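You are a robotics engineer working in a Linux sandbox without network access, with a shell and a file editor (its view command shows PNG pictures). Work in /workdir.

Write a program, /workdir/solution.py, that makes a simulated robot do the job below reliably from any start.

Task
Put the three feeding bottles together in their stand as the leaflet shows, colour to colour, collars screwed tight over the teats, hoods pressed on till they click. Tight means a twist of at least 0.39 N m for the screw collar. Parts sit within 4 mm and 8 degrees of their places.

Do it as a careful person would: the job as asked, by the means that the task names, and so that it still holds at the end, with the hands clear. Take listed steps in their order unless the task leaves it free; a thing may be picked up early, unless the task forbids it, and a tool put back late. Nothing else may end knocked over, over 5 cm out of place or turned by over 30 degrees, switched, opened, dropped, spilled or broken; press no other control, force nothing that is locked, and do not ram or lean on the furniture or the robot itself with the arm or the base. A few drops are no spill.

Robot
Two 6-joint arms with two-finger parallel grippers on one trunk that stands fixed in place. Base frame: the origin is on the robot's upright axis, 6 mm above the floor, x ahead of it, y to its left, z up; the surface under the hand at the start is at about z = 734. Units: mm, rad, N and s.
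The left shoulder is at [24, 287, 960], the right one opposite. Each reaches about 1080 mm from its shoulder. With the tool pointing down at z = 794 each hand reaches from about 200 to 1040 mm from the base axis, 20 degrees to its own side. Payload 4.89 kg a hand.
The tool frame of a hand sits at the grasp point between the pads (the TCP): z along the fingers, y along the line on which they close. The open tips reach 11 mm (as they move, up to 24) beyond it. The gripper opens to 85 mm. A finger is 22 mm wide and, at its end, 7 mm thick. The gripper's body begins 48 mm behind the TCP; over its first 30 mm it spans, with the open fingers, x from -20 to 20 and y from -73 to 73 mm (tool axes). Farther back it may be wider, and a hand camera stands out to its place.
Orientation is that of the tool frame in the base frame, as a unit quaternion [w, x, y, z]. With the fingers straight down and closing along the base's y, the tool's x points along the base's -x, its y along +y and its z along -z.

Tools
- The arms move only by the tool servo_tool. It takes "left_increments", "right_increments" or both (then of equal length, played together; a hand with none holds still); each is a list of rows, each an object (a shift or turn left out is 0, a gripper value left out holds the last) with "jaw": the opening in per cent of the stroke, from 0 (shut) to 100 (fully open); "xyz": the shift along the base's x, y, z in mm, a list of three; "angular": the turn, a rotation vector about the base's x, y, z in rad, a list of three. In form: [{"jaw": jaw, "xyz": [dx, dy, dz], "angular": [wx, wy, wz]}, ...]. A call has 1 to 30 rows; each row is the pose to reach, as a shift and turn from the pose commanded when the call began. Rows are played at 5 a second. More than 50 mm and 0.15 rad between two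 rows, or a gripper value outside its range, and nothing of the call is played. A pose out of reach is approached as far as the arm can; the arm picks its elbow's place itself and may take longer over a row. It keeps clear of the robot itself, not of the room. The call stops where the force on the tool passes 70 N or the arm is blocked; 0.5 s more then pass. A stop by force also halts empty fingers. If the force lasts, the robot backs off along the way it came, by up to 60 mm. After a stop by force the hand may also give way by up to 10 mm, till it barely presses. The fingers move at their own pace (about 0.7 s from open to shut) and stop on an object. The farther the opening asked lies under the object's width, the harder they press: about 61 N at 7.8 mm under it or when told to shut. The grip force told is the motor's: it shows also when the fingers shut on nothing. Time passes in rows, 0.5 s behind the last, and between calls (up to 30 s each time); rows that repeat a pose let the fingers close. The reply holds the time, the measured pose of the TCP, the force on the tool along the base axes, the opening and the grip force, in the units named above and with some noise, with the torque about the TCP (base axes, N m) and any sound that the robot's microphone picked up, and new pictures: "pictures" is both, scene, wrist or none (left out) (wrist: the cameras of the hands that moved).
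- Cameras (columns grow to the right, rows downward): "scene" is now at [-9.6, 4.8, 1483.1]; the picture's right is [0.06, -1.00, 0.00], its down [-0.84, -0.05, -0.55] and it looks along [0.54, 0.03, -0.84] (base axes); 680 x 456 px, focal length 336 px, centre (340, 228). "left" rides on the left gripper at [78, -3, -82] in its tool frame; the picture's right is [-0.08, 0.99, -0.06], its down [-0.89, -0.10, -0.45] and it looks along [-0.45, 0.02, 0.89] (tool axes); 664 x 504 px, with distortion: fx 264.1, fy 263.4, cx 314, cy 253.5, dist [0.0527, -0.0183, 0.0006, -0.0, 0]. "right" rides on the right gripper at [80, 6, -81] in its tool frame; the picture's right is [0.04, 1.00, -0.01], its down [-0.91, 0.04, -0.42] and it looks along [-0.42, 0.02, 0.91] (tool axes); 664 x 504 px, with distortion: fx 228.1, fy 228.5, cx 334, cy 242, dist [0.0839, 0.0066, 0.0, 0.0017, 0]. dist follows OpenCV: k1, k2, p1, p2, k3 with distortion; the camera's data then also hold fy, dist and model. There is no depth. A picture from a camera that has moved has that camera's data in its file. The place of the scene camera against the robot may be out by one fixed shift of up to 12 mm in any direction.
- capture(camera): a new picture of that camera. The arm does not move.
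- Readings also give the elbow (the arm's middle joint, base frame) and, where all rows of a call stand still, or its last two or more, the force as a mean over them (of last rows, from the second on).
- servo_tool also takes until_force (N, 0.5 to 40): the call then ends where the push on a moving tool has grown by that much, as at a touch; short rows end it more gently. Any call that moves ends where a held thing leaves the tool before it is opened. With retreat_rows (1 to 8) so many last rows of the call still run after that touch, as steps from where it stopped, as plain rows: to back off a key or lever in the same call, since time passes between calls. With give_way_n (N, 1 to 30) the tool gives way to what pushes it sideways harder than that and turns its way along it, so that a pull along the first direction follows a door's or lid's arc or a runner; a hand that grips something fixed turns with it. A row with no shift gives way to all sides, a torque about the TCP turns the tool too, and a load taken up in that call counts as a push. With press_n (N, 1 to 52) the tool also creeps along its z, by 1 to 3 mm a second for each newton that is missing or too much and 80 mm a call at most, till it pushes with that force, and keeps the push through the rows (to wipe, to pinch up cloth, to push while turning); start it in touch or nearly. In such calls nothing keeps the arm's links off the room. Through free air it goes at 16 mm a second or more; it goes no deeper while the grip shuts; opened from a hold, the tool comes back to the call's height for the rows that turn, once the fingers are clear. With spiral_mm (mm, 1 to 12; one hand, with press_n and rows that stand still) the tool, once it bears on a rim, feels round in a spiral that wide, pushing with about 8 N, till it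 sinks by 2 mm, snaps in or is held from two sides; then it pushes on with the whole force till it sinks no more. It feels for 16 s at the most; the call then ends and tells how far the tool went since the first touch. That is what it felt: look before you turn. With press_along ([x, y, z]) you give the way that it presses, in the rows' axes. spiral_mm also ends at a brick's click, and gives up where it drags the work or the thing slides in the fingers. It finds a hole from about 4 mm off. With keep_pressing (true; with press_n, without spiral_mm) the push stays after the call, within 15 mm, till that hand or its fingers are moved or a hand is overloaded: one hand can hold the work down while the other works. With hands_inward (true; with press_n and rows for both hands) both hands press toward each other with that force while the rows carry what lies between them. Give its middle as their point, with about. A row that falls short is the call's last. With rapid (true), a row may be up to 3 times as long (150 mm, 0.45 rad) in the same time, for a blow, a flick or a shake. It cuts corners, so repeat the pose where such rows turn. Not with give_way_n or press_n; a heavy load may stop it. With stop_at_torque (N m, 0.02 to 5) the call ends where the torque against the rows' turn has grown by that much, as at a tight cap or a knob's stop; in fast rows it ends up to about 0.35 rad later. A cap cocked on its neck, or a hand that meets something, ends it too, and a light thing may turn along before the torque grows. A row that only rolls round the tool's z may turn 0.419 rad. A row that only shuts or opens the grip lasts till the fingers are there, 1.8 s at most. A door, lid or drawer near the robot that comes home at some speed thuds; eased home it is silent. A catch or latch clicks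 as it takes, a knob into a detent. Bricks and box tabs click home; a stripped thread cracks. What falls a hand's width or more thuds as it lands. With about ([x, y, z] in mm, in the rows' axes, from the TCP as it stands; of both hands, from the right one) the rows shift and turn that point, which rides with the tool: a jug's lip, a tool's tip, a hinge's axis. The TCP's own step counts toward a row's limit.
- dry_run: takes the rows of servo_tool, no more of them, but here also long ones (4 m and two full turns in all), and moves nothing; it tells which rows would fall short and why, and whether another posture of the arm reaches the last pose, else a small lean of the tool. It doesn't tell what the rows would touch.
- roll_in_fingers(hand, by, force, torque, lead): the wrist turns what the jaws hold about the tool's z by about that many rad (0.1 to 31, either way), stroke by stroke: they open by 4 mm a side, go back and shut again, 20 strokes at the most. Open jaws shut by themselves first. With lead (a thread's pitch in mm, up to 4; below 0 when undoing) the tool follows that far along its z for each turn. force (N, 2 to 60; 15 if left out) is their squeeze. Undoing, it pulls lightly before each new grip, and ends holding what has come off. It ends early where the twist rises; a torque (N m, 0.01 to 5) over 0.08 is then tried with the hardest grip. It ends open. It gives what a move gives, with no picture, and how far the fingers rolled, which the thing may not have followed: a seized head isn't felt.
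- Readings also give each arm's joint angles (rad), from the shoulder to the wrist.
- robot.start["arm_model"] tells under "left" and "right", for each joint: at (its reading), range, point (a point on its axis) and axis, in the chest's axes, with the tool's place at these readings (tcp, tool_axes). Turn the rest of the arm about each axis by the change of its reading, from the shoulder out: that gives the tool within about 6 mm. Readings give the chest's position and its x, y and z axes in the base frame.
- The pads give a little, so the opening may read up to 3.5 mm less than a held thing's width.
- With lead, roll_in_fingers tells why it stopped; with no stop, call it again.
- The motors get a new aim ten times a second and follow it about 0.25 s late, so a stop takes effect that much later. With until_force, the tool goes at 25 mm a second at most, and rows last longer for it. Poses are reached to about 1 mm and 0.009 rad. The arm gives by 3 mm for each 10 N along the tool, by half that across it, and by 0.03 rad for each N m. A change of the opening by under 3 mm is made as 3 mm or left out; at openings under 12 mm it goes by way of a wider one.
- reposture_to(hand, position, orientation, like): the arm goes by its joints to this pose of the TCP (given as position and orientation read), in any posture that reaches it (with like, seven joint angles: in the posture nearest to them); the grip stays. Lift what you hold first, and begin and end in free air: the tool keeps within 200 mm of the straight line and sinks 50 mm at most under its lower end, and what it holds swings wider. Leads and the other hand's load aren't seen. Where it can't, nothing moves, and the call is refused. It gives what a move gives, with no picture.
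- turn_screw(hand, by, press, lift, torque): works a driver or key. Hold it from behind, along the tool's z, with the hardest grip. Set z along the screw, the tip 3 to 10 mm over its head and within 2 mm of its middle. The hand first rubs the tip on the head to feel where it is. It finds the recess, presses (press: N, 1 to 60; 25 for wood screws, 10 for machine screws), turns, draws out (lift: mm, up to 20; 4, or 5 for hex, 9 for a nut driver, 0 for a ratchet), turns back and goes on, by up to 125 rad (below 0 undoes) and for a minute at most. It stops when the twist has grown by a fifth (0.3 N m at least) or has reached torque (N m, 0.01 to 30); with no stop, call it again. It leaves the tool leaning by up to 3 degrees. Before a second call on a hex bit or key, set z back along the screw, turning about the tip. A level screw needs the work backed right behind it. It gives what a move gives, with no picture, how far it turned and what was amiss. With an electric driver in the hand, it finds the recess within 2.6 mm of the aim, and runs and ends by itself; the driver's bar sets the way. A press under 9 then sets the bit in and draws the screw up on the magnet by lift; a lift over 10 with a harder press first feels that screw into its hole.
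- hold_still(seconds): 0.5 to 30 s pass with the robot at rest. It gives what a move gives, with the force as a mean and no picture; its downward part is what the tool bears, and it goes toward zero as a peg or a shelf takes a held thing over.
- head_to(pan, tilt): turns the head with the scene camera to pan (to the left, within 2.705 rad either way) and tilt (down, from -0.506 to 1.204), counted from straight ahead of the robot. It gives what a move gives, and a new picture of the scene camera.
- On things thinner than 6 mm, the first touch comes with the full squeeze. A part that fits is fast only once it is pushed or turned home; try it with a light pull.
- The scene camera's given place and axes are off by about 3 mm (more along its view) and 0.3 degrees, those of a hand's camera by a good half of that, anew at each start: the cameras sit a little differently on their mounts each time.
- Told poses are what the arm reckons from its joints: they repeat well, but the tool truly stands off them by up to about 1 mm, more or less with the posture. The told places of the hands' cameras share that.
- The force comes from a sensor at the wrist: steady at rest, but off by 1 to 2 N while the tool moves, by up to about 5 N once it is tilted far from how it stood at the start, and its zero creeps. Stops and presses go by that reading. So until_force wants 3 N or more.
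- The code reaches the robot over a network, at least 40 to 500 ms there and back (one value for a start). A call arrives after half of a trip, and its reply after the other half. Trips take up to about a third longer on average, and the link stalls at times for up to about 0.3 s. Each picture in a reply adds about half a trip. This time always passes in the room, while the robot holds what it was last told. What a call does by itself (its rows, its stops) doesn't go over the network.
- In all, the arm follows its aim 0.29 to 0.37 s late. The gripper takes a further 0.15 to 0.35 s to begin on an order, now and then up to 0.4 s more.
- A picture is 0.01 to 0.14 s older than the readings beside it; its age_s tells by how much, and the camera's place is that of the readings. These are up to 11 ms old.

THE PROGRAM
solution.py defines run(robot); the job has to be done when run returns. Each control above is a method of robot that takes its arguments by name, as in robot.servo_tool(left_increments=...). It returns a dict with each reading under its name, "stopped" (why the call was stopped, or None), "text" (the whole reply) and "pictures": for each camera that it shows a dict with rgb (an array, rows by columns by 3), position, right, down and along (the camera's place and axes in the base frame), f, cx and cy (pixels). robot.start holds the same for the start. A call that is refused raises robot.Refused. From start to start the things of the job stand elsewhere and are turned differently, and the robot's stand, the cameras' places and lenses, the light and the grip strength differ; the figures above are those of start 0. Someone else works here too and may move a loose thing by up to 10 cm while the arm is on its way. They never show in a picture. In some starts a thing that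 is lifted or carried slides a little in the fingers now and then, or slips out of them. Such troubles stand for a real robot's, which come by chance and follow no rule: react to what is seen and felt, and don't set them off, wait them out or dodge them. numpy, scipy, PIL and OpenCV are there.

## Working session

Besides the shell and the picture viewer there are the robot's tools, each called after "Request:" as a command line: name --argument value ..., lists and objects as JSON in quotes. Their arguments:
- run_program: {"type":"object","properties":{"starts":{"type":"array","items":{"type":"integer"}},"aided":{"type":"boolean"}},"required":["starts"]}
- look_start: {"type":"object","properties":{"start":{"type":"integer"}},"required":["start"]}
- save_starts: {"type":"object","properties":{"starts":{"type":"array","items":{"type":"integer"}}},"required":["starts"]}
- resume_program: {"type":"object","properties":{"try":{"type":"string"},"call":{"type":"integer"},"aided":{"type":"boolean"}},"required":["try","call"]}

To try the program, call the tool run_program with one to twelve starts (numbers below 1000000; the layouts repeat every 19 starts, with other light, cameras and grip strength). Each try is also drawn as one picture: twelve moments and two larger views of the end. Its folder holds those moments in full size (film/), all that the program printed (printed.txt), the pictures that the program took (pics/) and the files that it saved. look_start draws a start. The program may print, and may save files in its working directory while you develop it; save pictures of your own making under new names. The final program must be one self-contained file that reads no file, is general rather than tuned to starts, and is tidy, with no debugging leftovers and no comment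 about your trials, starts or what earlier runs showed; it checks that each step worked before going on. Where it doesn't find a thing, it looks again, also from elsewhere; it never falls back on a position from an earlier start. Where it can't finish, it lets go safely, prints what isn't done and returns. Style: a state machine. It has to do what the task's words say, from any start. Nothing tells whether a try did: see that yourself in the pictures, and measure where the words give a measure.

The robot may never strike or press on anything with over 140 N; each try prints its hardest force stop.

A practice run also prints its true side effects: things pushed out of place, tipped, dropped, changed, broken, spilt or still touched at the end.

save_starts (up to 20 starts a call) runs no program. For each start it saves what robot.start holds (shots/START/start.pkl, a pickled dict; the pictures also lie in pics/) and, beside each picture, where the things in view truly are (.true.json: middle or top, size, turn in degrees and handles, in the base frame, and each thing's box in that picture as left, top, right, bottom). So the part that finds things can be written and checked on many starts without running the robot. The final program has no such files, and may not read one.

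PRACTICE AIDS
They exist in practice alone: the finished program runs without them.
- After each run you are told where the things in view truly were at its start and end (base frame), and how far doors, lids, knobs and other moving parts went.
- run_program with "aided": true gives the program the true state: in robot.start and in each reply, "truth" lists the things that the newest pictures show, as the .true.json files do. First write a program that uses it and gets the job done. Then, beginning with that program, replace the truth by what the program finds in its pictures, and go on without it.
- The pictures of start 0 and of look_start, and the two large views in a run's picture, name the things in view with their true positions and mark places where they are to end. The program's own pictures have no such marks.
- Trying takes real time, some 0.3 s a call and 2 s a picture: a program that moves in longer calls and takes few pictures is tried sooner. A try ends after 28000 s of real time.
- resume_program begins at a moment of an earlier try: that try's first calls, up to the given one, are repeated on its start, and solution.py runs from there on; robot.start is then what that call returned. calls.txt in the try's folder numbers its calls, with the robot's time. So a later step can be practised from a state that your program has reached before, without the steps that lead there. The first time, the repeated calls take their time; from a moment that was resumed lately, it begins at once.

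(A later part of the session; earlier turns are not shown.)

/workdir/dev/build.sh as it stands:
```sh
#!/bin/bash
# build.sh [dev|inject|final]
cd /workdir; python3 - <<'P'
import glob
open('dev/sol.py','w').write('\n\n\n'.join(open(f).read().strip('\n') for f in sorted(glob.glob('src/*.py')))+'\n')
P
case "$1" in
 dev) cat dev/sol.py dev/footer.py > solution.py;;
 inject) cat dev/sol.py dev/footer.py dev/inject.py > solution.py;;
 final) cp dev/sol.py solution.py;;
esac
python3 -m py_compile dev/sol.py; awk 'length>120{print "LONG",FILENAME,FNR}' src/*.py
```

```bash
cd /workdir && cat src/45_grasp* src/50_bench*
```

```text
# ---------------------------------------------------------------- grasps

def in_hand(part, hand):
    """The part in the tool's frame."""
    return replace(part, foot=hand.to_local(part.foot), axis=hand.axes @ part.axis)


def carried(load, hand):
    """A part given in the tool's frame, in the base frame."""
    return replace(load, foot=hand.to_base(load.foot), axis=load.axis @ hand.axes)


def fit_in_hand(load, view, way, amount, reaches):
    """The share of a load's outline that fits, and the load, from the guess that it has slid so much in this way.

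    The rounded and shaded outline of a teat or a hood can only tell one way of sliding at a time.
    """
    hand, part = view.hand, carried(load, view.hand)
    squash = min(hand.gap / (29.2 * load.scale), 1.0) if load.kind == "teat" else 1.0
    spread = (way if load.kind in ("teat", "hood") else SLIDES.sum(axis=0)) + (0, 1, 0, 0, 0, 0)
    part, share = PartModel(part, hand.axes, part.foot, squash).fit([view], spread, reaches, amount * way)
    return share, in_hand(part, hand)


def seen_in_hand(load, view):
    """The load as it now sits in the fingers, or None if the picture does not tell."""
    fits = []
    for (way, doubt), amount in product(zip(SLIDES, (0.0, 0.08, 0.11)), (0.0, -1.3, 1.3, -2.6, 2.6)):
        share, seen = fit_in_hand(load, view, way, amount, (8, 5, 3, 2, 2))
        fits.append((share - doubt - 0.02 * abs(amount), seen, way))
    _, seen, way = max(fits, key=first)
    share, seen = fit_in_hand(seen, view, way, 0.0, (4, 3, 2, 2))
    return seen if share > (0.3 if load.kind == "hood" else 0.4) else None


def has_slid(load, view):
    share, seen = fit_in_hand(load, view, SLIDES[0], 0.0, (6, 3, 2))
    return share < 0.25 or abs(seen.foot[0] - load.foot[0]) > 2 or abs(seen.foot[2] - load.foot[2]) > 3.5


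def crosswise(load):
    return abs(load.axis[1]) > 0.5


def lengthwise(load):
    """Whether a load hangs along the fingers with its top towards the hand, as it must to be seated."""
    return load.axis[2] < -np.cos(0.3)


def upright_pitch(load):
    """The pitch of the hand at which its load is upright."""
    return float(np.arctan2(-load.axis[0], -load.axis[2]))


def delivering(load, foot, yaw, pitch=None):
    """The pose of the hand that brings its load's foot to a place, opened as for letting go."""
    hand = Hand.at(foot, yaw, upright_pitch(load) if pitch is None else pitch, open_gap(load))
    return hand.shifted(foot - carried(load, hand).foot)


def open_gap(part):
    return 2 * part.radius + 13


def end_grasp(part, yaw, pitch=0.0):
    """The grasp along a part's axis, or nearly so: a bottle by its neck, a teat just over its flange."""
    height = {"bottle": 78 * part.scale + 8, "teat": 10 * part.scale + 9, "collar": 9.0, "hood": 14.0}[part.kind]
    hand = Hand.at(part.foot + height * part.axis, yaw, pitch, open_gap(part))
    return hand.shifted(FINGER_HALF_WIDTH * abs(hand.axes[0] @ part.axis) * part.axis - 14 * hand.axes[2])


def turning_grasp(collar, yaw):
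    """The grasp for screwing a collar down to this place, high enough to clear the holding hand."""
    return end_grasp(collar, yaw).shifted(3 * UP)


def slanting_grasp(part, yaw, pitch):
    """A grasp at a slant to a part's axis, with the fingertips just clear of what the part rests on."""
    hand = Hand.at(part.foot, yaw, pitch, open_gap(part))
    height = {"bottle": 45 - 18 * part.axis @ hand.axes[2], "teat": 13.0, "collar": 9.0, "hood": 17.0}[part.kind]
    hand = hand.shifted(height * part.scale * part.axis)
    back = max(6.0, (part.extent(-1) + 2.0 - hand.lowest_tip(1.3 * part.radius)) / np.cos(pitch))
    return hand.shifted(-back * hand.axes[2])


def pinches(part, yaws):
    """Grips from straight above, deep or with the very tips, that only serve to get a part into the open."""
    for yaw, depth in product(yaws, (8.0, -2.0)):
        along = abs(part.axis @ heading(yaw + np.pi / 2))
        width = 2 * part.radius * np.sqrt(max(1 - along ** 2, 0.0)) + part.height * along
        if width + 8 < FULL_GAP:
            yield Hand.at(part.middle + (finger_reach(width) - depth) * UP, yaw, gap=width + 8)


def setting_down_pitch(load):
    """The pitch at which to set a load down: upright if that can be, else on its side."""
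    upright = 0.0 if crosswise(load) else upright_pitch(load)
    if abs(upright - np.clip(upright, *PITCH_RANGE)) > 0.4:
        upright -= np.sign(upright) * np.pi / 2
    return float(np.clip(upright, *PITCH_RANGE))


def grasps(part):
    """Ways to take a part, each with a cost for how far it is from setting the part upright with ease."""
    yaws = np.arange(0, 2 * np.pi, np.pi / 12)
    if part.tilt < 0.1:
        ways = [(end_grasp(part, yaw), 0.0) for yaw in yaws]
        for yaw, sign in product(yaws[::2], (1, -1)):
            ways += [(end_grasp(part, yaw, 0.22 * sign), 30.0), (slanting_grasp(part, yaw, 0.5 * sign), 120.0)]
        return ways
    lean = np.arctan2(part.axis[1], part.axis[0])
    ways = [(hand, 50.0) for hand in pinches(part, lean + yaws) if part.extent(1) < hand.position[2] + 35]
    if part.tilt < 0.6:
        return ways + [(end_grasp(part, lean, -part.tilt), 0.0), (end_grasp(part, lean + np.pi, part.tilt), 0.0)]
    for yaw, pitch in product(yaws if part.tilt > 3.0 else (lean, lean + np.pi), np.linspace(*PITCH_RANGE, 15)):
        hand = slanting_grasp(part, yaw, pitch)
        load = in_hand(part, hand)
        final = setting_down_pitch(load)
        left = abs(upright_pitch(load) - final)
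        ways.append((hand, 25 * left + 6 * (pitch + 0.2) ** 2 + 6 * (final + 0.2) ** 2))
    return ways
# ---------------------------------------------------------------- what is known, and plans

class Bench:
    """What is known of the things on the table, and which steps are done."""

    def __init__(self):
        self.stand = None
        self.leaflet = None
        self.loose = []
        self.area = None
        self.failed_poses = []
        self.hard_to_hold = []
        self.progress = dict.fromkeys(COLOURS, 0)
        self.setbacks = Counter()

    @property
    def table(self):
        return TABLE_GUESS if self.stand is None else self.stand.foot[2]

    def place(self, step, colour):
        """The part of a step, where that step leaves it."""
        kind = PART_OF.get(step, step)
        return Part(kind, "amber" if kind == "teat" else colour, self.stand.scale,
                    self.stand.well(colour, FOOT_HEIGHT[step]))

    def fitted(self, colours=COLOURS):
        return [self.place(step, colour) for colour in colours for step in STEPS[:self.progress[colour]]]

    def filled(self):
        return [colour for colour in COLOURS if self.progress[colour]]

    def pending(self):
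        return [(step, colour) for index, step in enumerate(STEPS) for colour in COLOURS
                if index >= self.progress[colour]]

    def workable(self):
        """The pending steps, but for those of a bottle at which one has failed time and again.

        A bottle that could not be held beside the others is screwed together before they go in.
        """
        stuck = {colour for step, colour in self.pending() if self.setbacks[step, colour] >= MOST_SETBACKS}
        early = [colour for colour in self.hard_to_hold if ("tighten", colour) in self.pending()]
        colours = [colour for colour in early if colour not in stuck][:1] or set(COLOURS) - stuck
        return [(step, colour) for step, colour in self.pending() if colour in colours]

    def wanted(self):
        return [self.place(step, colour) for step, colour in self.pending() if step in SHAPES]

    def things(self, but=None):
        """All obstacles, but for a part and whatever shares its place."""
        parts = [part for part in self.loose + self.fitted()
                 if but is None or level_distance(part.middle, but.middle) > 20]
        return parts + self.furniture()

    def furniture(self):
        return [thing for thing in (self.stand, self.leaflet) if thing is not None]

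    def clearance(self, spheres, things):
        """The least room between spheres and things. All but the fingers must clear the table, too."""
        centres, radii = spheres[:, :3], spheres[:, 3]
        over_table = np.where(radii > 15, centres[:, 2] - self.table, np.inf)
        return float((np.min([over_table] + [thing.distance(centres) for thing in things], axis=0) - radii).min())

    def failures(self, hand):
        """How often a hand has been stopped, or has shut on nothing, at about this pose."""
        return sum(np.linalg.norm(hand.position - pose.position) < 9 and abs(hand.axes[1] @ pose.axes[1]) > 0.9
                   for pose in self.failed_poses)

    def merit(self, arm, hand, things):
        """How good a pose is for its room and its reach."""
        slack = min(arm.linkage.slack(hand), arm.linkage.slack(hand.shifted(45 * UP)))
        if slack < 0:
            return -np.inf
        room = self.clearance(arm.linkage.spheres(hand), things)
        twist = abs(wrap(hand.yaw - arm.linkage.azimuth(hand)))
        return min(room, 20.0) + 3 * min(room - 3, 0.0) + min(slack, 50.0) / 5 - 2 * twist - 60 * self.failures(hand)

    def route(self, arm, goal, other):
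        """Poses from where the hand is to the goal, or to the nearest roomy place over it.

        The hand turns only while it is about upright, or its camera could meet the forearm.
        """
        things, others = self.things(), other.spheres(other.hand)
        floor = max([part.extent(1) for part in self.loose], default=self.table) + 15
        line, heights = [arm.hand], []
        tilted = [hand for hand in (arm.hand, goal) if abs(hand.pitch) > 0.6 and abs(arm.hand.yaw - goal.yaw) > 0.3]
        for hand in [Hand.at(hand.position, hand.yaw) for hand in tilted] + [goal]:
            line += arm.line(line[-1], replace(hand, gap=max(goal.gap, arm.hand.gap)))
        for hand in line:
            while hand.position[2] < self.table + 430:
                spheres = arm.spheres(arm.within_reach(hand))
                if min(self.clearance(spheres, things), gap_between(spheres, others)) > 20 \
                        and (spheres[:, 2] - spheres[:, 3]).min() > floor:
                    break
                hand = hand.shifted(8 * UP)
            heights.append(hand.position[2])
        heights[1:-1] = np.max([heights[:-2], heights[1:-1], heights[2:]], axis=0)
        heights = np.minimum(np.maximum.accumulate(heights), np.maximum.accumulate(heights[::-1])[::-1])
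        poses = [arm.hand]
        for hand, z in zip(line, heights):
            poses += arm.line(poses[-1], arm.within_reach(replace(hand, position=at_height(hand.position, z))), 48.0)
        return poses[1:]

    def best_delivery(self, arm, load, place):
        """The merit and the pose with which an arm best brings its load to a place."""
        things = self.things(but=place)
        poses = [delivering(load, place.foot, yaw) for yaw in self.stand.yaw + np.arange(0, 2 * np.pi, np.pi / 8)]
        return max(((self.merit(arm, pose, things), pose) for pose in poses), key=first)

    def best_grasp(self, arm, part):
        """The merit and the pose with which an arm best takes a part, and not the bottle that it may lie on."""
        things, ways = self.things(but=part), []
        rims = [bottle.extent(1) for bottle in self.fitted() if bottle.kind == "bottle" and part in self.loose
                and level_distance(bottle.foot, part.middle) < bottle.radius]
        for hand, cost in grasps(part):
            lift = max([0.0] + [rim + 1.5 - hand.lowest_tip(part.radius) for rim in rims])
            ways.append((self.merit(arm, hand.shifted(lift * UP), things) - cost - 8 * lift, hand.shifted(lift * UP)))
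        return max(ways, key=first)

    def carry_merit(self, arm, part, place):
        """How well an arm can take a part and bring it to its place; much less if it has to hand it on."""
        delivery, _ = self.best_delivery(arm, in_hand(place, end_grasp(place, 0.0)), place)
        return self.best_grasp(arm, part)[0] + max(delivery, -40.0) * (1.0 if part.tilt < 0.6 else 0.05)

    def free_spots(self, near, takers, off_stand):
        """Free spots within the parts' area with their worth, the best first.

        A good one is roomy, near a point, so far off the stand, and in a taker's reach.
        """
        spots = level_grid(self.stand.foot, (400, 600), 25.0).reshape(-1, 3)
        inside = np.array([cv2.pointPolygonTest(self.area, (x, y), True) for x, y, _ in spots.tolist()])
        room = np.min([thing.distance(spots + 10 * UP) for thing in self.things()]
                      + [np.linalg.norm((spots - pose.position)[:, :2], axis=1) for pose in self.failed_poses], axis=0)
        worth = (np.minimum(room, 85) + np.minimum(inside, 60) / 2 + np.minimum(self.stand.distance(spots), off_stand)
                 - np.linalg.norm(spots - near, axis=1) / 15) / 3
        free = (inside > -10) & (room > 42)
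        return sorted(((value + 100 * any(reaches(taker, spot) for taker in takers), spot)
                       for value, spot in zip(worth[free], spots[free])), key=first, reverse=True)

    def setting_down(self, arm, takers, off_stand):
        """The pose in which an arm best sets its load down. One that won't stand must be easy to right next."""
        things, pitch, ways = self.things(), setting_down_pitch(arm.load), []
        for worth, spot in self.free_spots(arm.hand.position, takers, off_stand):
            for yaw in np.arange(0, 2 * np.pi, np.pi / 6):
                hand = delivering(arm.load, spot, yaw, pitch)
                part = carried(arm.load, hand)
                hand = hand.shifted(part.resting(spot, part.axis).foot - part.foot)
                if np.isfinite(merit := self.merit(arm, hand, things)):
                    ways.append((merit + worth, hand))
            if len(ways) > 300:
                break
        if not ways:
            raise Setback("there is no room to set a part down")
        if carried(arm.load, ways[0][1]).tilt > 0.6:
            ways = [(merit + self.best_grasp(arm, carried(arm.load, hand).settled(self.table))[0], hand)
                    for merit, hand in sorted(ways, key=first, reverse=True)[:200:2]]
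        return max(ways, key=first)[1]

    def screwing_plans(self, arms, colour, things):
        """Ways for one hand to hold a bottle from the side while the other turns its collar, the best first."""
        collar, plans = self.place("tighten", colour), []
        for holder, turner in (arms, arms[::-1]):
            middle = turner.linkage.azimuth(turning_grasp(collar, 0.0))
            turns = [turning_grasp(collar, yaw) for yaw in middle + np.arange(-2.8, 2.81, 0.2)]
            if turner.linkage.slack(turns[len(turns) // 2].shifted(70 * UP)) < 0:
                continue
            turning = [turner.linkage.spheres(hand) for hand in turns]
            free = np.array([self.clearance(spheres, things) for spheres in turning])
            for yaw, (pitch, height) in product(self.stand.yaw + np.arange(0, 2 * np.pi, np.pi / 18), HOLDS):
                hold = Hand.at(self.stand.well(colour, height), yaw, np.radians(pitch), open_gap(collar))
                hold = hold.shifted(-10 * hold.axes[2])
                slack = min(holder.linkage.slack(hold), holder.linkage.slack(hold.shifted(140 * UP)))
                if slack < 0:
                    continue
                holding = holder.linkage.spheres(hold)
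                room = self.clearance(holding[holding[:, 3] > 9], things)
                if room < 3:
                    continue
                between = np.minimum([gap_between(holding, spheres) for spheres in turning], free)
                strokes = [(2 * min(least.max(), 12.0) + 2 * steps, turns[least.argmax() + steps].yaw, 0.2 * steps)
                           for steps in (8, 6, 4) for least in [sliding_window_view(between, steps + 1).min(axis=1)]
                           if least.max() > 3]
                if strokes:
                    merit, *stroke = max(strokes, key=first)
                    plan = ScrewingPlan(holder, hold, turner, *stroke)
                    overhead = min(gap_between(holding, turner.linkage.spheres(hand)) for hand in plan.lookouts(collar))
                    merit += min(room, 20.0) + min(overhead, 22.0) + min(slack, 60.0) / 6 - 30 * self.failures(hold)
                    plans.append((merit, plan))
        return [plan for _, plan in sorted(plans, key=first, reverse=True)]

    def can_hold_in_row(self, arms, colour):
        """Whether there are some ways to hold a bottle once the others stand beside it."""
        others = [self.place(step, other) for step in STEPS[:3] for other in COLOURS if other != colour]
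        return len(self.screwing_plans(arms, colour, others + self.furniture())) > 2


@dataclass
class ScrewingPlan:
    """Who holds the bottle and how, who turns, and from which yaw and how far each stroke goes."""
    holder: Arm
    hold: Hand
    turner: Arm
    yaw: float
    stroke: float

    def lookouts(self, collar):
        """The two poses from which the turning hand sees how high the collar sits."""
        yaw = self.yaw - self.stroke / 2
        return [Hand.at(collar.foot + ahead * heading(yaw) + 107 * UP, yaw, gap=open_gap(collar)) for ahead in (66, 0)]


def reaches(arm, spot):
    """Whether an arm can work from above at a spot with some ease."""
    low = Hand.at(spot + 20 * UP, 0.0)
    low = low.turned(arm.linkage.azimuth(low))
    return min(arm.linkage.slack(low), arm.linkage.slack(low.shifted(190 * UP))) > 30
```

```bash
cd /workdir && sed -n 1,270p src/60_job*
```

```text
# ---------------------------------------------------------------- the job

class State(Enum):
    FIND_STAND = auto()
    SURVEY = auto()
    CHOOSE = auto()
    PICK = auto()
    SET_DOWN = auto()
    SEAT = auto()
    HOLD = auto()
    MAKE_ROOM = auto()
    TIGHTEN = auto()
    CLICK = auto()
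    CENTRE = auto()
    RECOVER = auto()
    INSPECT = auto()
    END = auto()


class Job:
    """The state machine. Each state is a method that does its step, checks it and names the next state.

    A check that fails raises Setback, which leads to RECOVER: the hands come clear, the
    bench is looked over afresh, and the work goes on from what is seen.
    """
    MOST_VISITS = {State.FIND_STAND: 3, State.SURVEY: 20, State.PICK: 45, State.HOLD: 16, State.CLICK: 14,
                   State.CENTRE: 5, State.RECOVER: 20}

    def __init__(self, robot):
        self.robot = robot
        readings = dict(robot.start)
        self.arms = [Arm(robot, side, readings) for side in ("left", "right")]
        self.bench = Bench()
        self.step = self.colour = self.part = self.plan = None

    def run(self):
        state, visits = State.FIND_STAND, Counter()
        while state is not State.END and visits[state] < self.MOST_VISITS.get(state, 200):
            visits[state] += 1
            state = self.attempt(getattr(self, state.name.lower()))
        self.end()

    def attempt(self, action):
        """Do an action. Returns the state that it names, or RECOVER if it fails."""
        try:
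            return action()
        except (Setback, self.robot.Refused) as setback:
            print(f"{action.__name__}: {setback}")
            return State.RECOVER

    # ---- moves and looks that the states share

    def other(self, arm):
        return self.arms[arm is self.arms[0]]

    def travel(self, arm, goal):
        """Go to a pose, or as near over it as there is room. Returns whether the arm kept to its route."""
        poses = self.bench.route(arm, arm.within_reach(goal), self.other(arm))
        arm.follow(poses)
        return np.linalg.norm(poses[-1].position - arm.hand.position) < 12

    def park(self, arm):
        rest = Hand.at(at_height(arm.linkage.rest, self.bench.table + 320), 0.0, gap=arm.hand.gap)
        if level_distance(rest.position, arm.hand.position) > 40 or arm.hand.position[2] < rest.position[2] - 40:
            if not self.travel(arm, rest):
                raise Setback(f"the {arm.side} arm did not get out of the way")

    def look_from(self, arm, pose):
        self.travel(arm, pose)
        return arm.look()

    def look_over(self, arm, place):
        """A wide view from high up."""
        self.park(self.other(arm))
        return self.look_from(arm, Hand.at(at_height(place, self.bench.table + 290), 0.0, gap=arm.hand.gap))

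    def look_down(self, arm, point, yaw, ahead=58.0):
        """A close view of a point, with the fingers so far ahead of it."""
        return self.look_from(arm, Hand.at(point + ahead * heading(yaw) + 60 * UP, yaw, gap=arm.hand.gap))

    def let_go(self, arm, gap):
        """Open the fingers and draw them back."""
        arm.ease()
        arm.open_to(gap)
        arm.move(arm.hand.shifted(40 * unit(UP - arm.hand.axes[2])), step=14.0)

    def reach_down(self, arm, goal):
        """Go over a pose and down to it by feel."""
        arrived = self.travel(arm, goal) and (arm.feel_to(goal) < 4 or not arm.leant and arm.feel_to(goal) < 4)
        if not arrived or arm.leant:
            self.bench.failed_poses.append(goal)
            raise Setback(f"the {arm.side} hand was stopped on its way down")

    def handiest(self, part):
        """The arm that best works on a part from above, and its yaw for that."""
        ways = [(merit + 8 * (arm is self.arm), arm, grasp.yaw)
                for arm in self.arms for merit, grasp in [self.bench.best_grasp(arm, part)]]
        _, self.arm, yaw = max(ways, key=first)
        self.park(self.other(self.arm))
        return self.arm, yaw

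    def track_stand(self, view):
        bench = self.bench
        values, share = fit_outlines(StandModel(bench.filled()), [view], bench.stand.values(),
                                     [4, 4, 0, 0.03, 0], (9, 6, 3, 2))
        if share < 0.3:
            raise Setback("the stand is not where it was")
        bench.stand = Stand.of(values)

    @staticmethod
    def locate(part, views, rise=0.0):
        seen, share = fit_upright(part, views, rise)
        if share < 0.45:
            raise Setback(f"the {part.colour} {part.kind} is not where it should be")
        return seen

    def base_of(self, step, colour, view):
        """Where a step's part has to go, going by what it sits on."""
        place = self.bench.place(step, colour)
        feet = [self.locate(self.bench.place(below, colour), [view]).foot for below in CENTRED_ON[step]]
        return replace(place, foot=at_height(np.mean(feet or [place.foot], axis=0), place.foot[2]))

    # ---- finding things

    def find_stand(self):
        """Find the stand, and from it the table's height, the parts' scale and the cameras' errors."""
        self.bench.stand = None
        for arm in self.arms:
            arm.move(replace(arm.hand, position=at_height(arm.hand.position, TABLE_GUESS + 330)))
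            self.park(arm)
        for pan, tilt in ((0.0, 0.95), (0.4, 0.85), (-0.4, 0.85)):
            scene = View(self.robot.head_to(pan=pan, tilt=tilt)["pictures"]["scene"])
            for guess in stand_guesses(scene, np.array([620.0, 0.0, TABLE_GUESS]), (360, 500)):
                self.bench.stand, self.bench.leaflet = guess, find_leaflet(scene, guess)
                arms = sorted(self.arms, key=lambda arm: level_distance(arm.linkage.base, guess.foot))
                if self.calibrate(arms[0], rough=True) and self.calibrate(arms[1], rough=False):
                    return State.SURVEY
        self.bench.stand = None
        raise Setback("the stand is not in sight")

    def calibrate(self, arm, rough):
        """Look at the stand from five sides and fit it together with the camera's mount."""
        self.park(self.other(arm))
        stand, views = self.bench.stand, []
        middle = arm.linkage.azimuth(Hand.at(stand.foot, 0.0))
        for turn, ahead, height, pitch in ((0, 30, 200, 0), (-1.5, 30, 130, 0), (0, -70, 130, 0.5),
                                           (1.5, 30, 130, 0), (2.7, 30, 160, 0)):
            place = stand.foot + ahead * heading(middle + turn) + height * UP
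            views.append(self.look_from(arm, Hand.at(place, middle + turn, pitch)))
        guesses = stands_along_sight(views[0], stand) if rough else [stand]
        spread = [10, 10, 10, 0.1, 0.05] if rough else [2, 2, 0.2, 0.01, 0.001]
        share, stand, mount_error = max((fit_mount(views, guess, spread) for guess in guesses), key=first)
        if share > 0.5:
            self.bench.stand, arm.mount_error = stand, mount_error
        return share > 0.5

    def survey(self):
        """Find the loose parts, from further places for as long as one is missing or in doubt."""
        bench, views = self.bench, []
        for places in (((-20, 90), (130, 330), (-90, 310)), ((-200, 60), (-60, 540), (200, 540), (260, 130))):
            for arm in sorted(self.arms, key=lambda arm: level_distance(arm.hand.position, bench.stand.foot)):
                views += [self.look_over(arm, bench.stand.foot + (x, -y * arm.linkage.inwards, 0)) for x, y in places]
            bench.loose, sure = find_parts(bench.wanted(), views, bench.stand, bench.fitted())
            if sure:
                break
        if bench.area is None:
            places = [thing.foot[:2] for thing in [*bench.loose, bench.stand]]
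            bench.area = cv2.convexHull(np.float32(places))
            ends_first = sorted(COLOURS, key=lambda colour: -abs(WELL_X[colour]))
            bench.hard_to_hold = [colour for colour in ends_first if not bench.can_hold_in_row(self.arms, colour)]
        return State.CHOOSE

    def inspect(self):
        """See how far each bottle has truly got, and at the end whether it stands in the middle of its well."""
        bench, askew = self.bench, []
        self.find_stand_again()
        if self.arm.load is not None:
            self.set_down()
        for colour in COLOURS:
            arm, yaw = self.handiest(bench.place("hood", colour))
            view = self.look_down(arm, bench.stand.well(colour, 150.0), yaw)
            self.track_stand(view)
            bench.progress[colour], top = self.progress_seen(colour, view)
            if top is not None and level_distance(top.foot, bench.stand.well(colour)) > 2.5:
                askew.append(colour)
        if bench.workable():
            return State.SURVEY if bench.wanted() else State.CHOOSE
        self.colour = askew[0] if askew else None
        return State.CENTRE if askew else State.END

    def find_stand_again(self):
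        """Look for the stand round where it was, from one place after another."""
        bench = self.bench
        arm = self.arm if self.arm.load is not None else self.handiest(bench.place("hood", "blue"))[0]
        for x, y in ((30, 0), (-60, 120), (120, -120)):
            view = self.look_over(arm, bench.stand.foot + (x, y, 0))
            guesses = [bench.stand] + stand_guesses(view, bench.stand.foot, (160, 160), [bench.stand.scale])
            fits = [match_stand(view, guess, [20, 20, 0, 0.2, 0], bench.filled()) for guess in guesses]
            stand, share = max(fits, key=lambda fit: fit[1])
            if share > 0.3:
                bench.stand = stand
                return
        raise Setback("the stand is not in sight")

    def progress_seen(self, colour, view):
        """How many steps a view from above shows to be done in a well, and the uppermost part there.

        Where colour but no plain part shows on a bottle that had its teat, a stray part is taken to cover it.
        """
        believed = self.bench.progress[colour]
        for done in (5 if believed < 6 else 6, 3 if believed < 4 else 4, 2, 1):
            top, share = fit_upright(self.bench.place(STEPS[done - 1], colour), [view])
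            if share > (0.5 if done == believed else 0.72):
                return done, top
        pixels = view.project(self.bench.place("collar", colour).spheres()[:, :3])
        covered = sum(view.sample(view.tint(hue), pixels).mean() for hue in HUES) > 0.3
        return (min(believed, 4) if believed > 1 and covered else 0), None

    def choose(self):
        """Take the next step in the leaflet's order, with the part and the arm that suit it best.

        A part that has fallen on the stand comes first, as it is in the way.
        """
        bench = self.bench
        if not bench.workable():
            return State.INSPECT
        self.step, self.colour = bench.workable()[0]
        if self.step not in SHAPES:
            return State.HOLD if self.step == "tighten" else State.CLICK
        ways = [(bench.carry_merit(arm, part, place) + 4 * (arm is self.arm) + 200 * bench.stand.under(part.middle),
                 arm, part, colour)
                for step, colour in bench.workable() if step == self.step for place in [bench.place(step, colour)]
                for part in bench.loose if (part.kind, part.colour) == (place.kind, place.colour) for arm in self.arms]
        merit, *way = max(ways, key=first, default=(-np.inf,))
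        if not np.isfinite(merit):
            raise Setback(f"no {self.step} for the {self.colour} bottle is in sight and in reach")
        self.arm, self.part, self.colour = way
        return State.PICK

    # ---- handling parts

    def pick(self):
        arm, bench, rough = self.arm, self.bench, self.part
        self.park(self.other(arm))
        arm.open_to(open_gap(rough))
        part = self.examine(arm, rough)
        bench.loose[bench.loose.index(rough)] = part
        merit, grasp = bench.best_grasp(arm, part)
        if not np.isfinite(merit):
            return State.CHOOSE
        arm.open_to(grasp.gap)
        self.reach_down(arm, grasp)
        self.close_on(arm, part)
        bench.loose.remove(part)
        arm.move(arm.hand.shifted(25 * UP), step=13.0)
        place = bench.place(self.step, self.colour)
        direct = part.kind == self.step and part.tilt < 0.1 and lengthwise(arm.load)
        return State.SEAT if direct and bench.best_delivery(arm, arm.load, place)[0] > -20 else State.SET_DOWN

    def examine(self, arm, rough):
        """The exact pose of a loose part, from two close views, and from two more if it has tipped."""
        top, yaw = at_height(rough.middle, rough.extent(1)), self.bench.best_grasp(arm, rough)[1].yaw
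        views = [self.look_down(arm, top, yaw, ahead) for ahead in (58.0, -15.0)]
        part = closest_pose(rough, views, self.bench.stand)
        if part is not None and part.tilt > 0.1:
            top, middle = at_height(part.middle, part.extent(1)), arm.linkage.azimuth(arm.hand)
            views += [self.look_down(arm, top, middle + turn, -10.0) for turn in (-1.5, 1.5)]
            part = closest_pose(part, views, self.bench.stand)
        if part is None:
```

```bash
cd /workdir && sed -n 271,520p src/60_job*; cat dev/footer.py; cat dev/inject.py
```

```text
            raise Setback(f"the {rough.colour} {rough.kind} is not where it was")
        return part

    def close_on(self, arm, part):
        """Grip a part: a hard one with full force, a teat only till it gives no more."""
        for gap in (33.0, 15.0, 9.0) if part.kind == "teat" else (0.0,):
            arm.grip(gap * part.scale)
            if arm.reading("gripper_force") > 10:
                break
        if not arm.grips(part) or part.kind == "teat" and arm.hand.gap > 36.5 * part.scale:
            self.bench.failed_poses.append(arm.hand)
            raise Setback(f"the fingers missed the {part.kind}")
        arm.take_up(part)

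    def set_down(self):
        """Stand the load on a free spot: to right it, to hand it on, or to have it out of the way."""
        arm, bench = self.arm, self.bench
        seat = bench.stand.well(self.colour)
        takers = [taker for taker in self.arms if reaches(taker, seat)] or self.arms
        goal = bench.setting_down(arm, takers, 190.0 if self.step == "tighten" else 0.0)
        self.reach_down(arm, goal.shifted(22 * UP))
        arm.feel_to(goal.shifted(-10 * UP), step=2.0)
        bench.loose.append(carried(arm.load, arm.hand).settled(bench.table))
        self.let_go(arm, max(goal.gap, arm.hand.gap + 10))
        return State.CHOOSE

    def seat(self):
        """Bring the load over its place, lower it by feel, and let go once it is down."""
        arm, bench = self.arm, self.bench
        place = bench.place(self.step, self.colour)
        yaw = bench.best_delivery(arm, arm.load, place)[1].yaw
        for tries_left in (2, 1, 0):
            view = self.look_down(arm, delivering(arm.load, place.foot, yaw, 0.0).position, yaw)
            self.track_stand(view)
            place = self.base_of(self.step, self.colour, view)
            load = seen_in_hand(arm.load, view)
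            if load is None or not lengthwise(load):
                return State.SET_DOWN
            arm.load = load
            goal = delivering(load, place.foot, yaw)
            self.travel(arm, goal)
            arm.feel_to(goal.shifted((31 if self.step == "bottle" else 15) * UP))
            if tries_left and has_slid(load, arm.look()):
                continue
            if self.lower_in(arm, goal):
                clicked = self.step == "hood" and arm.heard_snap
                self.let_go(arm, goal.gap)
                self.check_seated(arm, place, yaw)
                bench.progress[self.colour] += 1 + clicked
                return State.CHOOSE
            arm.move(arm.hand.shifted(40 * UP), step=14.0)
        raise Setback(f"the {place.colour} {place.kind} does not go in")

    def lower_in(self, arm, goal):
        """Lower the load until it bears, feeling round if that may be on a rim. Returns whether it got to its depth."""
        def proud():
            return arm.hand.position[2] - goal.position[2]

        arm.heard_snap, leeway = False, 8.0 if self.step == "bottle" else 3.0
        arm.feel_to(goal.shifted(-10 * UP), step=2.0)
        if abs(proud()) > leeway - 0.5 and not arm.heard_snap:
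            arm.press(9, 3, spiral_mm=3)
        if self.step == "hood" and -8.5 < proud() < leeway and not arm.heard_snap:
            arm.press(25, 6)
        return -8.5 < proud() < leeway

    def check_seated(self, arm, place, yaw):
        view = self.look_down(arm, place.foot + place.height * UP, yaw)
        self.track_stand(view)
        if level_distance(self.locate(place, [view]).foot, place.foot) > (3 if place.kind == "teat" else 7):
            raise Setback(f"the {place.kind} sits off its place")

    # ---- screwing and pressing

    def hold(self):
        """Grip a bottle from the side, in the middle of its well, so that it cannot turn."""
        bench, self.plan = self.bench, self.plan_screwing()
        if self.plan is None:
            return State.MAKE_ROOM
        arm, planned = self.plan.holder, bench.place("collar", self.colour)
        arm.open_to(self.plan.hold.gap)
        view = self.look_down(arm, planned.foot + 50 * UP, arm.linkage.azimuth(Hand.at(planned.foot, 0.0)))
        self.track_stand(view)
        place = bench.place("collar", self.colour)
        seen = self.locate(place, [view])
        self.reach_down(arm, self.plan.hold.shifted(seen.foot - planned.foot))
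        self.clamp(arm, seen)
        arm.move(arm.hand.shifted(place.foot - seen.foot), step=1.5)
        return State.TIGHTEN

    @staticmethod
    def clamp(arm, part):
        arm.grip(0.0)
        if abs(arm.hand.gap - 2 * part.radius) > 7:
            raise Setback(f"the {arm.side} hand missed its grip")

    def plan_screwing(self):
        """The best plan that the holding arm can follow with some room to spare, once the other arm is parked."""
        things = self.bench.things(but=self.bench.place("collar", self.colour))
        for plan in self.bench.screwing_plans(self.arms, self.colour, things)[:40]:
            self.park(plan.turner)
            poses = self.bench.route(plan.holder, plan.hold, plan.turner)
            swayed = [Hand.at(pose.position, pose.yaw + yaw, pose.pitch + pitch)
                      for pose, yaw, pitch in product((poses[-1], plan.hold), (-0.04, 0.04), (-0.04, 0.04))]
            if plan.holder.can_follow(poses[::-1 - len(poses) // 21][::-1] + swayed):
                return plan
        return None

    def make_room(self):
        """Choose a loose part to be moved out of the holding hand's way."""
        bench, collar = self.bench, self.bench.place("collar", self.colour)
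        things = bench.things(but=collar)
        unusable = len(bench.screwing_plans(self.arms, self.colour, things))
        for part in sorted(bench.loose, key=lambda part: level_distance(part.middle, collar.middle)):
            things = [thing for thing in things if thing is not part]
            if len(bench.screwing_plans(self.arms, self.colour, things)) > unusable:
                self.part = part
                self.handiest(part)
                return State.PICK
        raise Setback(f"there is no room to hold the {self.colour} bottle")

    def tighten(self):
        """Screw the collar of the held bottle down, see that it is home, and take both hands away."""
        holder, turner, home = self.plan.holder, self.plan.turner, self.bench.place("tighten", self.colour)
        turner.open_to(open_gap(home))
        twist = self.screw(turner, replace(home, foot=at_height(self.measure_collar(home).foot, home.foot[2])))
        self.let_go(turner, open_gap(home))
        proud = self.measure_collar(home).foot[2] - home.foot[2]
        self.park(turner)
        holder.open_to(self.plan.hold.gap)
        holder.move(holder.hand.shifted(110 * UP), step=14.0)
        if twist < TIGHT_ENOUGH or proud > 3:
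            raise Setback(f"the {self.colour} collar took {twist:.2f} N m and stands {proud:.0f} mm proud")
        self.bench.progress[self.colour] += 1
        return State.CHOOSE

    def measure_collar(self, home):
        """The held bottle's collar, with its height, from two views."""
        views = [self.look_from(self.plan.turner, pose) for pose in self.plan.lookouts(home)]
        return self.locate(replace(home, foot=home.foot + 3 * UP), views, rise=5.0)

    def screw(self, arm, collar):
        """Turn a collar clockwise, stroke by stroke, until it is tight. Returns the twist that it took.

        Where the pads slip first, a lesser twist has to be borne in two grips in a row.
        Where the open hand feels a twist, it has met the other hand, and the stroke is shortened at that end.
        """
        start, stroke = turning_grasp(collar, self.plan.yaw), self.plan.stroke
        self.reach_down(arm, start.turned(-stroke / 2))
        rest, turned, twist, before = arm.twist, 0.0, 0.0, 0.0
        while turned < MOST_TURN and stroke > 0.3 and twist < TIGHT and min(twist, before) < TIGHT_ENOUGH:
            if arm.move(start, stop_at_torque=0.2) or abs(arm.twist - rest) > 0.08:
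                start, stroke = start.turned(-0.2), stroke - 0.2
                continue
            self.clamp(arm, collar)
            rows = [{"angular": [0.0, 0.0, -turn], "xyz": [0.0, 0.0, -0.8 - THREAD_PITCH * turn / (2 * np.pi)]}
                    for turn in np.linspace(0, stroke, 2 + int(stroke / 0.06))[1:]]
            bears = arm.servo(rows, stop_at_torque=0.3) or abs(arm.twist - rest) > 0.25
            turned, before, twist = turned + stroke, twist, self.nip_up(arm, rest) if bears else 0.0
            arm.open_to(start.gap)
            if abs(arm.twist - rest) > 0.08:
                twist, stroke = 0.0, stroke - 0.2
        return twist

    @staticmethod
    def nip_up(arm, rest):
        """Turn on in small steps until the collar is tight. Returns that twist, or else what the last steps bore."""
        twists = []
        for _ in range(12):
            arm.servo([{"angular": [0.0, 0.0, -0.03]}])
            twists.append((arm.mean_twist() if arm.twist - rest >= TIGHT_ENOUGH else arm.twist) - rest)
            if twists[-1] >= TIGHT:
                return twists[-1]
        return float(np.median(twists[-5:]))

    def click(self):
        """Press on a hood's top with shut fingers until it clicks, or has had more than any catch takes."""
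        arm, yaw = self.handiest(self.bench.place("hood", self.colour))
        arm.grip(0.0)
        hood = self.look_at_hood(arm, yaw)
        top = Hand.at(hood.foot + (hood.height + finger_reach(0.0)) * UP, yaw, gap=0.0)
        self.travel(arm, top)
        arm.heard_snap = False
        arm.feel_to(top.shifted(-8 * UP), step=2.5)
        for force in (35, 52, 52):
            if not arm.heard_snap:
                arm.press(force, 10)
        proud = arm.hand.position[2] - top.position[2]
        self.let_go(arm, 0.0)
        if not arm.heard_snap and not -5 < proud < 0.5:
            raise Setback(f"the {self.colour} hood did not click")
        self.bench.progress[self.colour] += 1
        return State.CHOOSE

    def look_at_hood(self, arm, yaw):
        view = self.look_down(arm, self.bench.stand.well(self.colour, 155.0), yaw)
        self.track_stand(view)
        return self.locate(self.bench.place("hood", self.colour), [view])

    def centre(self):
        """Slide a finished bottle to the middle of its well."""
        arm, yaw = self.handiest(self.bench.place("hood", self.colour))
        arm.open_to(open_gap(self.bench.place("hood", self.colour)))
        hood = self.look_at_hood(arm, yaw)
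        self.reach_down(arm, end_grasp(hood, yaw))
        self.clamp(arm, hood)
        arm.move(arm.hand.shifted(self.bench.place("hood", self.colour).foot - hood.foot), step=1.0)
        self.let_go(arm, open_gap(hood))
        return State.INSPECT

    # ---- setbacks and the end

    def clear_hands(self):
        """Let go of anything that stands by itself and lift the hands, the upper one first."""
        for arm in sorted(self.arms, key=lambda arm: -arm.hand.position[2]):
            if arm.load is None and arm.reading("gripper_force") > 2:
                arm.ease()
                arm.open_to(arm.hand.gap + 14)
            if arm.load is None and abs(arm.hand.pitch) > 0.6:
                arm.move(Hand.at(arm.hand.position, arm.hand.yaw, 0.95 * arm.hand.pitch))
            if arm.load is None:
                self.park(arm)

    def recover(self):
        self.bench.setbacks[self.step, self.colour] += 1
        self.clear_hands()
        if self.bench.stand is None:
            return State.FIND_STAND
        return State.INSPECT

    def lower_load(self):
        """Put the load down on whatever is under it."""
        arm = self.arm
        arm.feel_to(replace(arm.hand, position=at_height(arm.hand.position, self.bench.table)))
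        self.let_go(arm, arm.hand.gap + 14)

    def end(self):
        """Put down what is still held, take the hands away and tell what isn't done."""
        for action in (self.set_down, self.lower_load):
            if self.arm.load is not None:
                self.attempt(action)
        self.attempt(self.clear_hands)
        left = self.bench.pending()
        print("Not done: " + ", ".join(f"{step} ({colour})" for step, colour in left) if left else "Done.")


def run(robot):
    Job(robot).run()


# ======== dev footer: logging only ========
import pickle as _pk, time as _tm, traceback as _tb
np.set_printoptions(precision=1, suppress=True, linewidth=220)
_LOG = open('log.txt', 'w'); _G = {'n': 0, 'truth': None, 't': 0, 'rec': []}
_NAME = {'bottle': 'feeding bottle', 'teat': 'latex teat', 'collar': 'screw collar', 'hood': 'teat hood'}
def _log(*a): print(_G['n'], 't%.0f' % _G['t'], *a, file=_LOG, flush=True)
def _err(part):
    T = [t for t in _G['truth'] or [] if t['name'] == _NAME[part.kind]]
    if not T: return ''
    t = min(T, key=lambda t: np.linalg.norm(t['centre'] - part.middle))
    return 'ERR %s truetilt %s' % (part.middle - t['centre'], t['tilt'])
def _ps(p): return 'None' if p is None else '%s %s %s tilt %.1f %s' % (p.colour, p.kind, p.middle, np.degrees(p.tilt), _err(p))
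def _rel():
    T = _G['truth'] or []
    return [(c['centre'][:2], (c['yaw'] - b['yaw']) % 360) for c in T for b in T if c['name'] == 'screw collar' and b['name'] == 'feeding bottle' and level_distance(c['centre'], b['centre']) < 8]
class _Proxy:
    def __init__(s, r): s.r = r; s.start = r.start; s.Refused = r.Refused; s.hook = None
    def __getattr__(s, name):
        def call(**k):
            if s.hook:
                r = s.hook(name, k)
                if r is not None: return r
            _G['n'] += 1
            try: r = getattr(s.r, name)(**k)
            except s.Refused as e: _log('  REFUSED', name, e); raise
            _G['t'] = r.get('time', _G['t'])
            if r.get('pictures') and r.get('truth') is not None: _G['truth'] = r['truth']
            _G['rec'].append((name, k, {**r, 'pictures': {c: {a: b for a, b in p.items() if a != 'rgb'} for c, p in (r.get('pictures') or {}).items()}}))
            ex = [l[:110] for l in r['text'].split('\n') if not l.startswith(('time', 'left_', 'right_', 'chest', 'head pan', 'truth')) and 'joints allow' not in l]
            ex = ['TOUCH' if 'changed by as much' in l else l for l in ex]
            h = 'left' if 'left_increments' in k else 'right'
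            o = {a: b for a, b in k.items() if 'increments' not in a and a != 'press_along'}; rows = k.get(h + '_increments', [])
            if name == 'servo_tool': _log('   .', h[0], len(rows), 'jaw' * ('jaw' in rows[0]), o or '', np.array(r[h + '_position']), 'F', np.array(r[h + '_contact_force']), 'Tz', r[h + '_torque'][2], 'g', r[h + '_finger_gap'], r[h + '_gripper_force'], 'j7', r[h + '_joint angles'][6], *ex)
            else: _log('   .', name, *ex)
            return r
        return call
def _wrap(owner, name, after):
    f = owner[name] if isinstance(owner, dict) else owner.__dict__[name]
    static = isinstance(f, staticmethod); g = f.__func__ if static else f
    def w(*a, **k):
        r = g(*a, **k); after(r, *a); return r
    if isinstance(owner, dict): owner[name] = w
    else: setattr(owner, name, staticmethod(w) if static else w)
def _state(name):
    f = getattr(Job, name)
    def w(self):
        if name != 'choose': _log('==', name.upper(), self.step, self.colour, self.arm.side)
        try: return f(self)
        except Setback as e: _log('!! SETBACK', e); raise
    w.__name__ = name; setattr(Job, name, w)
for _s in State: _state(_s.name.lower())
_wrap(globals(), 'fit_outlines', lambda r, *a: _G.update(share=round(r[1], 2)))
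_wrap(Job, 'calibrate', lambda r, s, arm, *a: _log('calib', arm.side, _G['share'], s.bench.stand.foot, '%.3f' % s.bench.stand.scale, arm.mount_error[:3], [(t['centre'], t['foot_top_z'], round(t['size'][0] / 280, 3)) for t in _G['truth'] or [] if 'stand' in t['name']]))
_wrap(globals(), 'find_parts', lambda r, w, views, *a: [_log('found', _ps(p), '%.2f' % likeness(p, views)) for p in r[0]] + [_log('found', len(r[0]), 'of', len(w), r[1])])
_wrap(globals(), 'closest_pose', lambda r, p, views, *a: _log('pose', _ps(r), r and '%.2f' % PartModel(r).fit(views, [.01] * 6, (2,))[1]))
_wrap(globals(), 'seen_in_hand', lambda r, l, v: _log('inhand', r and (r.foot - l.foot, 'pitch %.1f' % np.degrees(upright_pitch(r)), _err(carried(r, v.hand)), '%.2f' % fit_in_hand(r, v, SLIDES[0], 0.0, (2,))[0])))
_wrap(globals(), 'has_slid', lambda r, l, v: _log('slid', r, _G['share'], _err(carried(l, v.hand))))
_wrap(Job, 'locate', lambda r, p, *a: _log('locate', _ps(r), 'shift', r.foot - p.foot, _G['share']))
_wrap(Job, 'close_on', lambda r, s, arm, p: _log('gripped', 'pitch %.0f' % np.degrees(arm.hand.pitch), arm.hand.gap, arm.load.foot, arm.load.axis))
_wrap(Job, 'track_stand', lambda r, s, v: _log('stand', s.bench.stand.foot, _G['share']))
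_wrap(Job, 'lower_in', lambda r, s, arm, goal: _log('lowered', r, arm.hand.position - goal.position, 'snap' * arm.heard_snap))
_wrap(Job, 'screw', lambda r, *a: _log('TWIST %.2f' % r))
_wrap(Job, 'progress_seen', lambda r, s, c, *a: _log('progress', c, s.bench.progress[c], '->', r[0], r[1] and (r[1].foot - s.bench.stand.well(c))[:2]))
_wrap(Job, 'plan_screwing', lambda p, s: _log('plan', p and (p.holder.side, np.degrees([p.hold.yaw, p.hold.pitch, p.yaw]), p.stroke)))
_wrap(Job, 'nip_up', lambda r, arm, rest: (arm.look() if _G['truth'] else 0, _log('nip %.2f' % r, _rel())))
_wrap(Job, 'measure_collar', lambda r, *a: _log('relyaw', _rel()))
def run(robot):
    p = _Proxy(robot); t0 = _tm.process_time(); _G['truth'] = robot.start.get('truth')
    try:
        job = Job(p)
        if '_inject' in globals(): p.hook = _inject(job, p)
        job.run()
    except Exception:
        _log(_tb.format_exc()); print(_tb.format_exc()[-600:])
    finally:
        _log('cpu', round(_tm.process_time() - t0), 'TRUTH', [(t['name'][-6:], t['centre'], t['tilt'], t['foot_top_z']) for t in _G['truth'] or []])
        _pk.dump({a.side: a.mount_error for a in job.arms}, open('job.pkl', 'wb'))
        _pk.dump(({k: v for k, v in robot.start.items() if k != 'pictures'}, _G['rec']), open('rec.pkl', 'wb'))

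# ======== dev: let go of loads at random moments, to exercise the recovery ========
def _inject(job, proxy):
    rng = np.random.default_rng(int(abs(proxy.start['left_position'][0]) * 1000 + abs(proxy.start['pictures']['left']['f']) * 100) + _SEED)
    Job.MOST_VISITS[State.RECOVER] = 22; Job.MOST_VISITS[State.SURVEY] = 22
    S = {'at': None, 'k': 0, 'drops': Counter()}
    once = set(); plan0 = Job.plan_screwing; seen0 = Job.progress_seen
    def plan(self):
        if self.colour == 'blue' and 'room' not in once: once.add('room'); return None
        return plan0(self)
    def seen(self, colour, view):
        done, top = seen0(self, colour, view)
        if not self.bench.pending() and colour != 'green' and once.isdisjoint({colour, 'x%d' % (_G['n'] // 12)}):
            once.add(colour); top = replace(top, foot=top.foot + [4, 0, 0])
        return done, top
    if _STATES: Job.plan_screwing = plan; Job.progress_seen = seen
    g0 = grasps; c0 = Job.close_on; picks = Counter()
    def g(part):
        w = g0(part)
        if part.tilt < 0.1 and part in job.bench.loose and picks[part.kind] < 2: return [x for x in w if x[1] == (120.0, 30.0)[picks[part.kind]]]
        return w
    def c(self, arm, part): picks[part.kind] += part.tilt < 0.1; return c0(self, arm, part)
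    if _SLANT: globals()['grasps'] = g; Job.close_on = c
    def hook(name, k):
        arm = job.arm; key = arm.side + '_increments'
        if arm.load is None: S['at'] = None; return
        if name != 'servo_tool' or key not in k or len(k[key]) < 2 or 'press_n' in k: return
        if S['at'] is None:
            S['k'] = 0
            S['at'] = rng.choice(5, p=[.04, .5, .26, .17, .03]) if rng.random() < 0.6 and S['drops'][arm.load.kind] < _MOST + (arm.load.kind == 'collar') and lengthwise(arm.load) else 99
        if S['k'] == S['at']:
            rows = k[key]; i = int(len(rows) * rng.random() ** 0.7)
            rows[i] = {**rows[i], 'jaw': 100.0}; k[key] = rows[:i + 2]; S['drops'][arm.load.kind] += 1
            _log('>> INJECT', arm.load.kind, S['at'], i, len(rows), job.bench.stand.to_local(carried(arm.load, arm.hand).foot + rows[i]['xyz']))
        S['k'] += 1
    return hook
_SEED, _STATES, _MOST, _SLANT = 3, True, 1, True
```

```bash
cd /workdir && bash dev/build.sh dev && tail -3 solution.py
```

```text
        _log('cpu', round(_tm.process_time() - t0), 'TRUTH', [(t['name'][-6:], t['centre'], t['tilt'], t['foot_top_z']) for t in _G['truth'] or []])
        _pk.dump({a.side: a.mount_error for a in job.arms}, open('job.pkl', 'wb'))
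        _pk.dump(({k: v for k, v in robot.start.items() if k != 'pictures'}, _G['rec']), open('rec.pkl', 'wb'))
```

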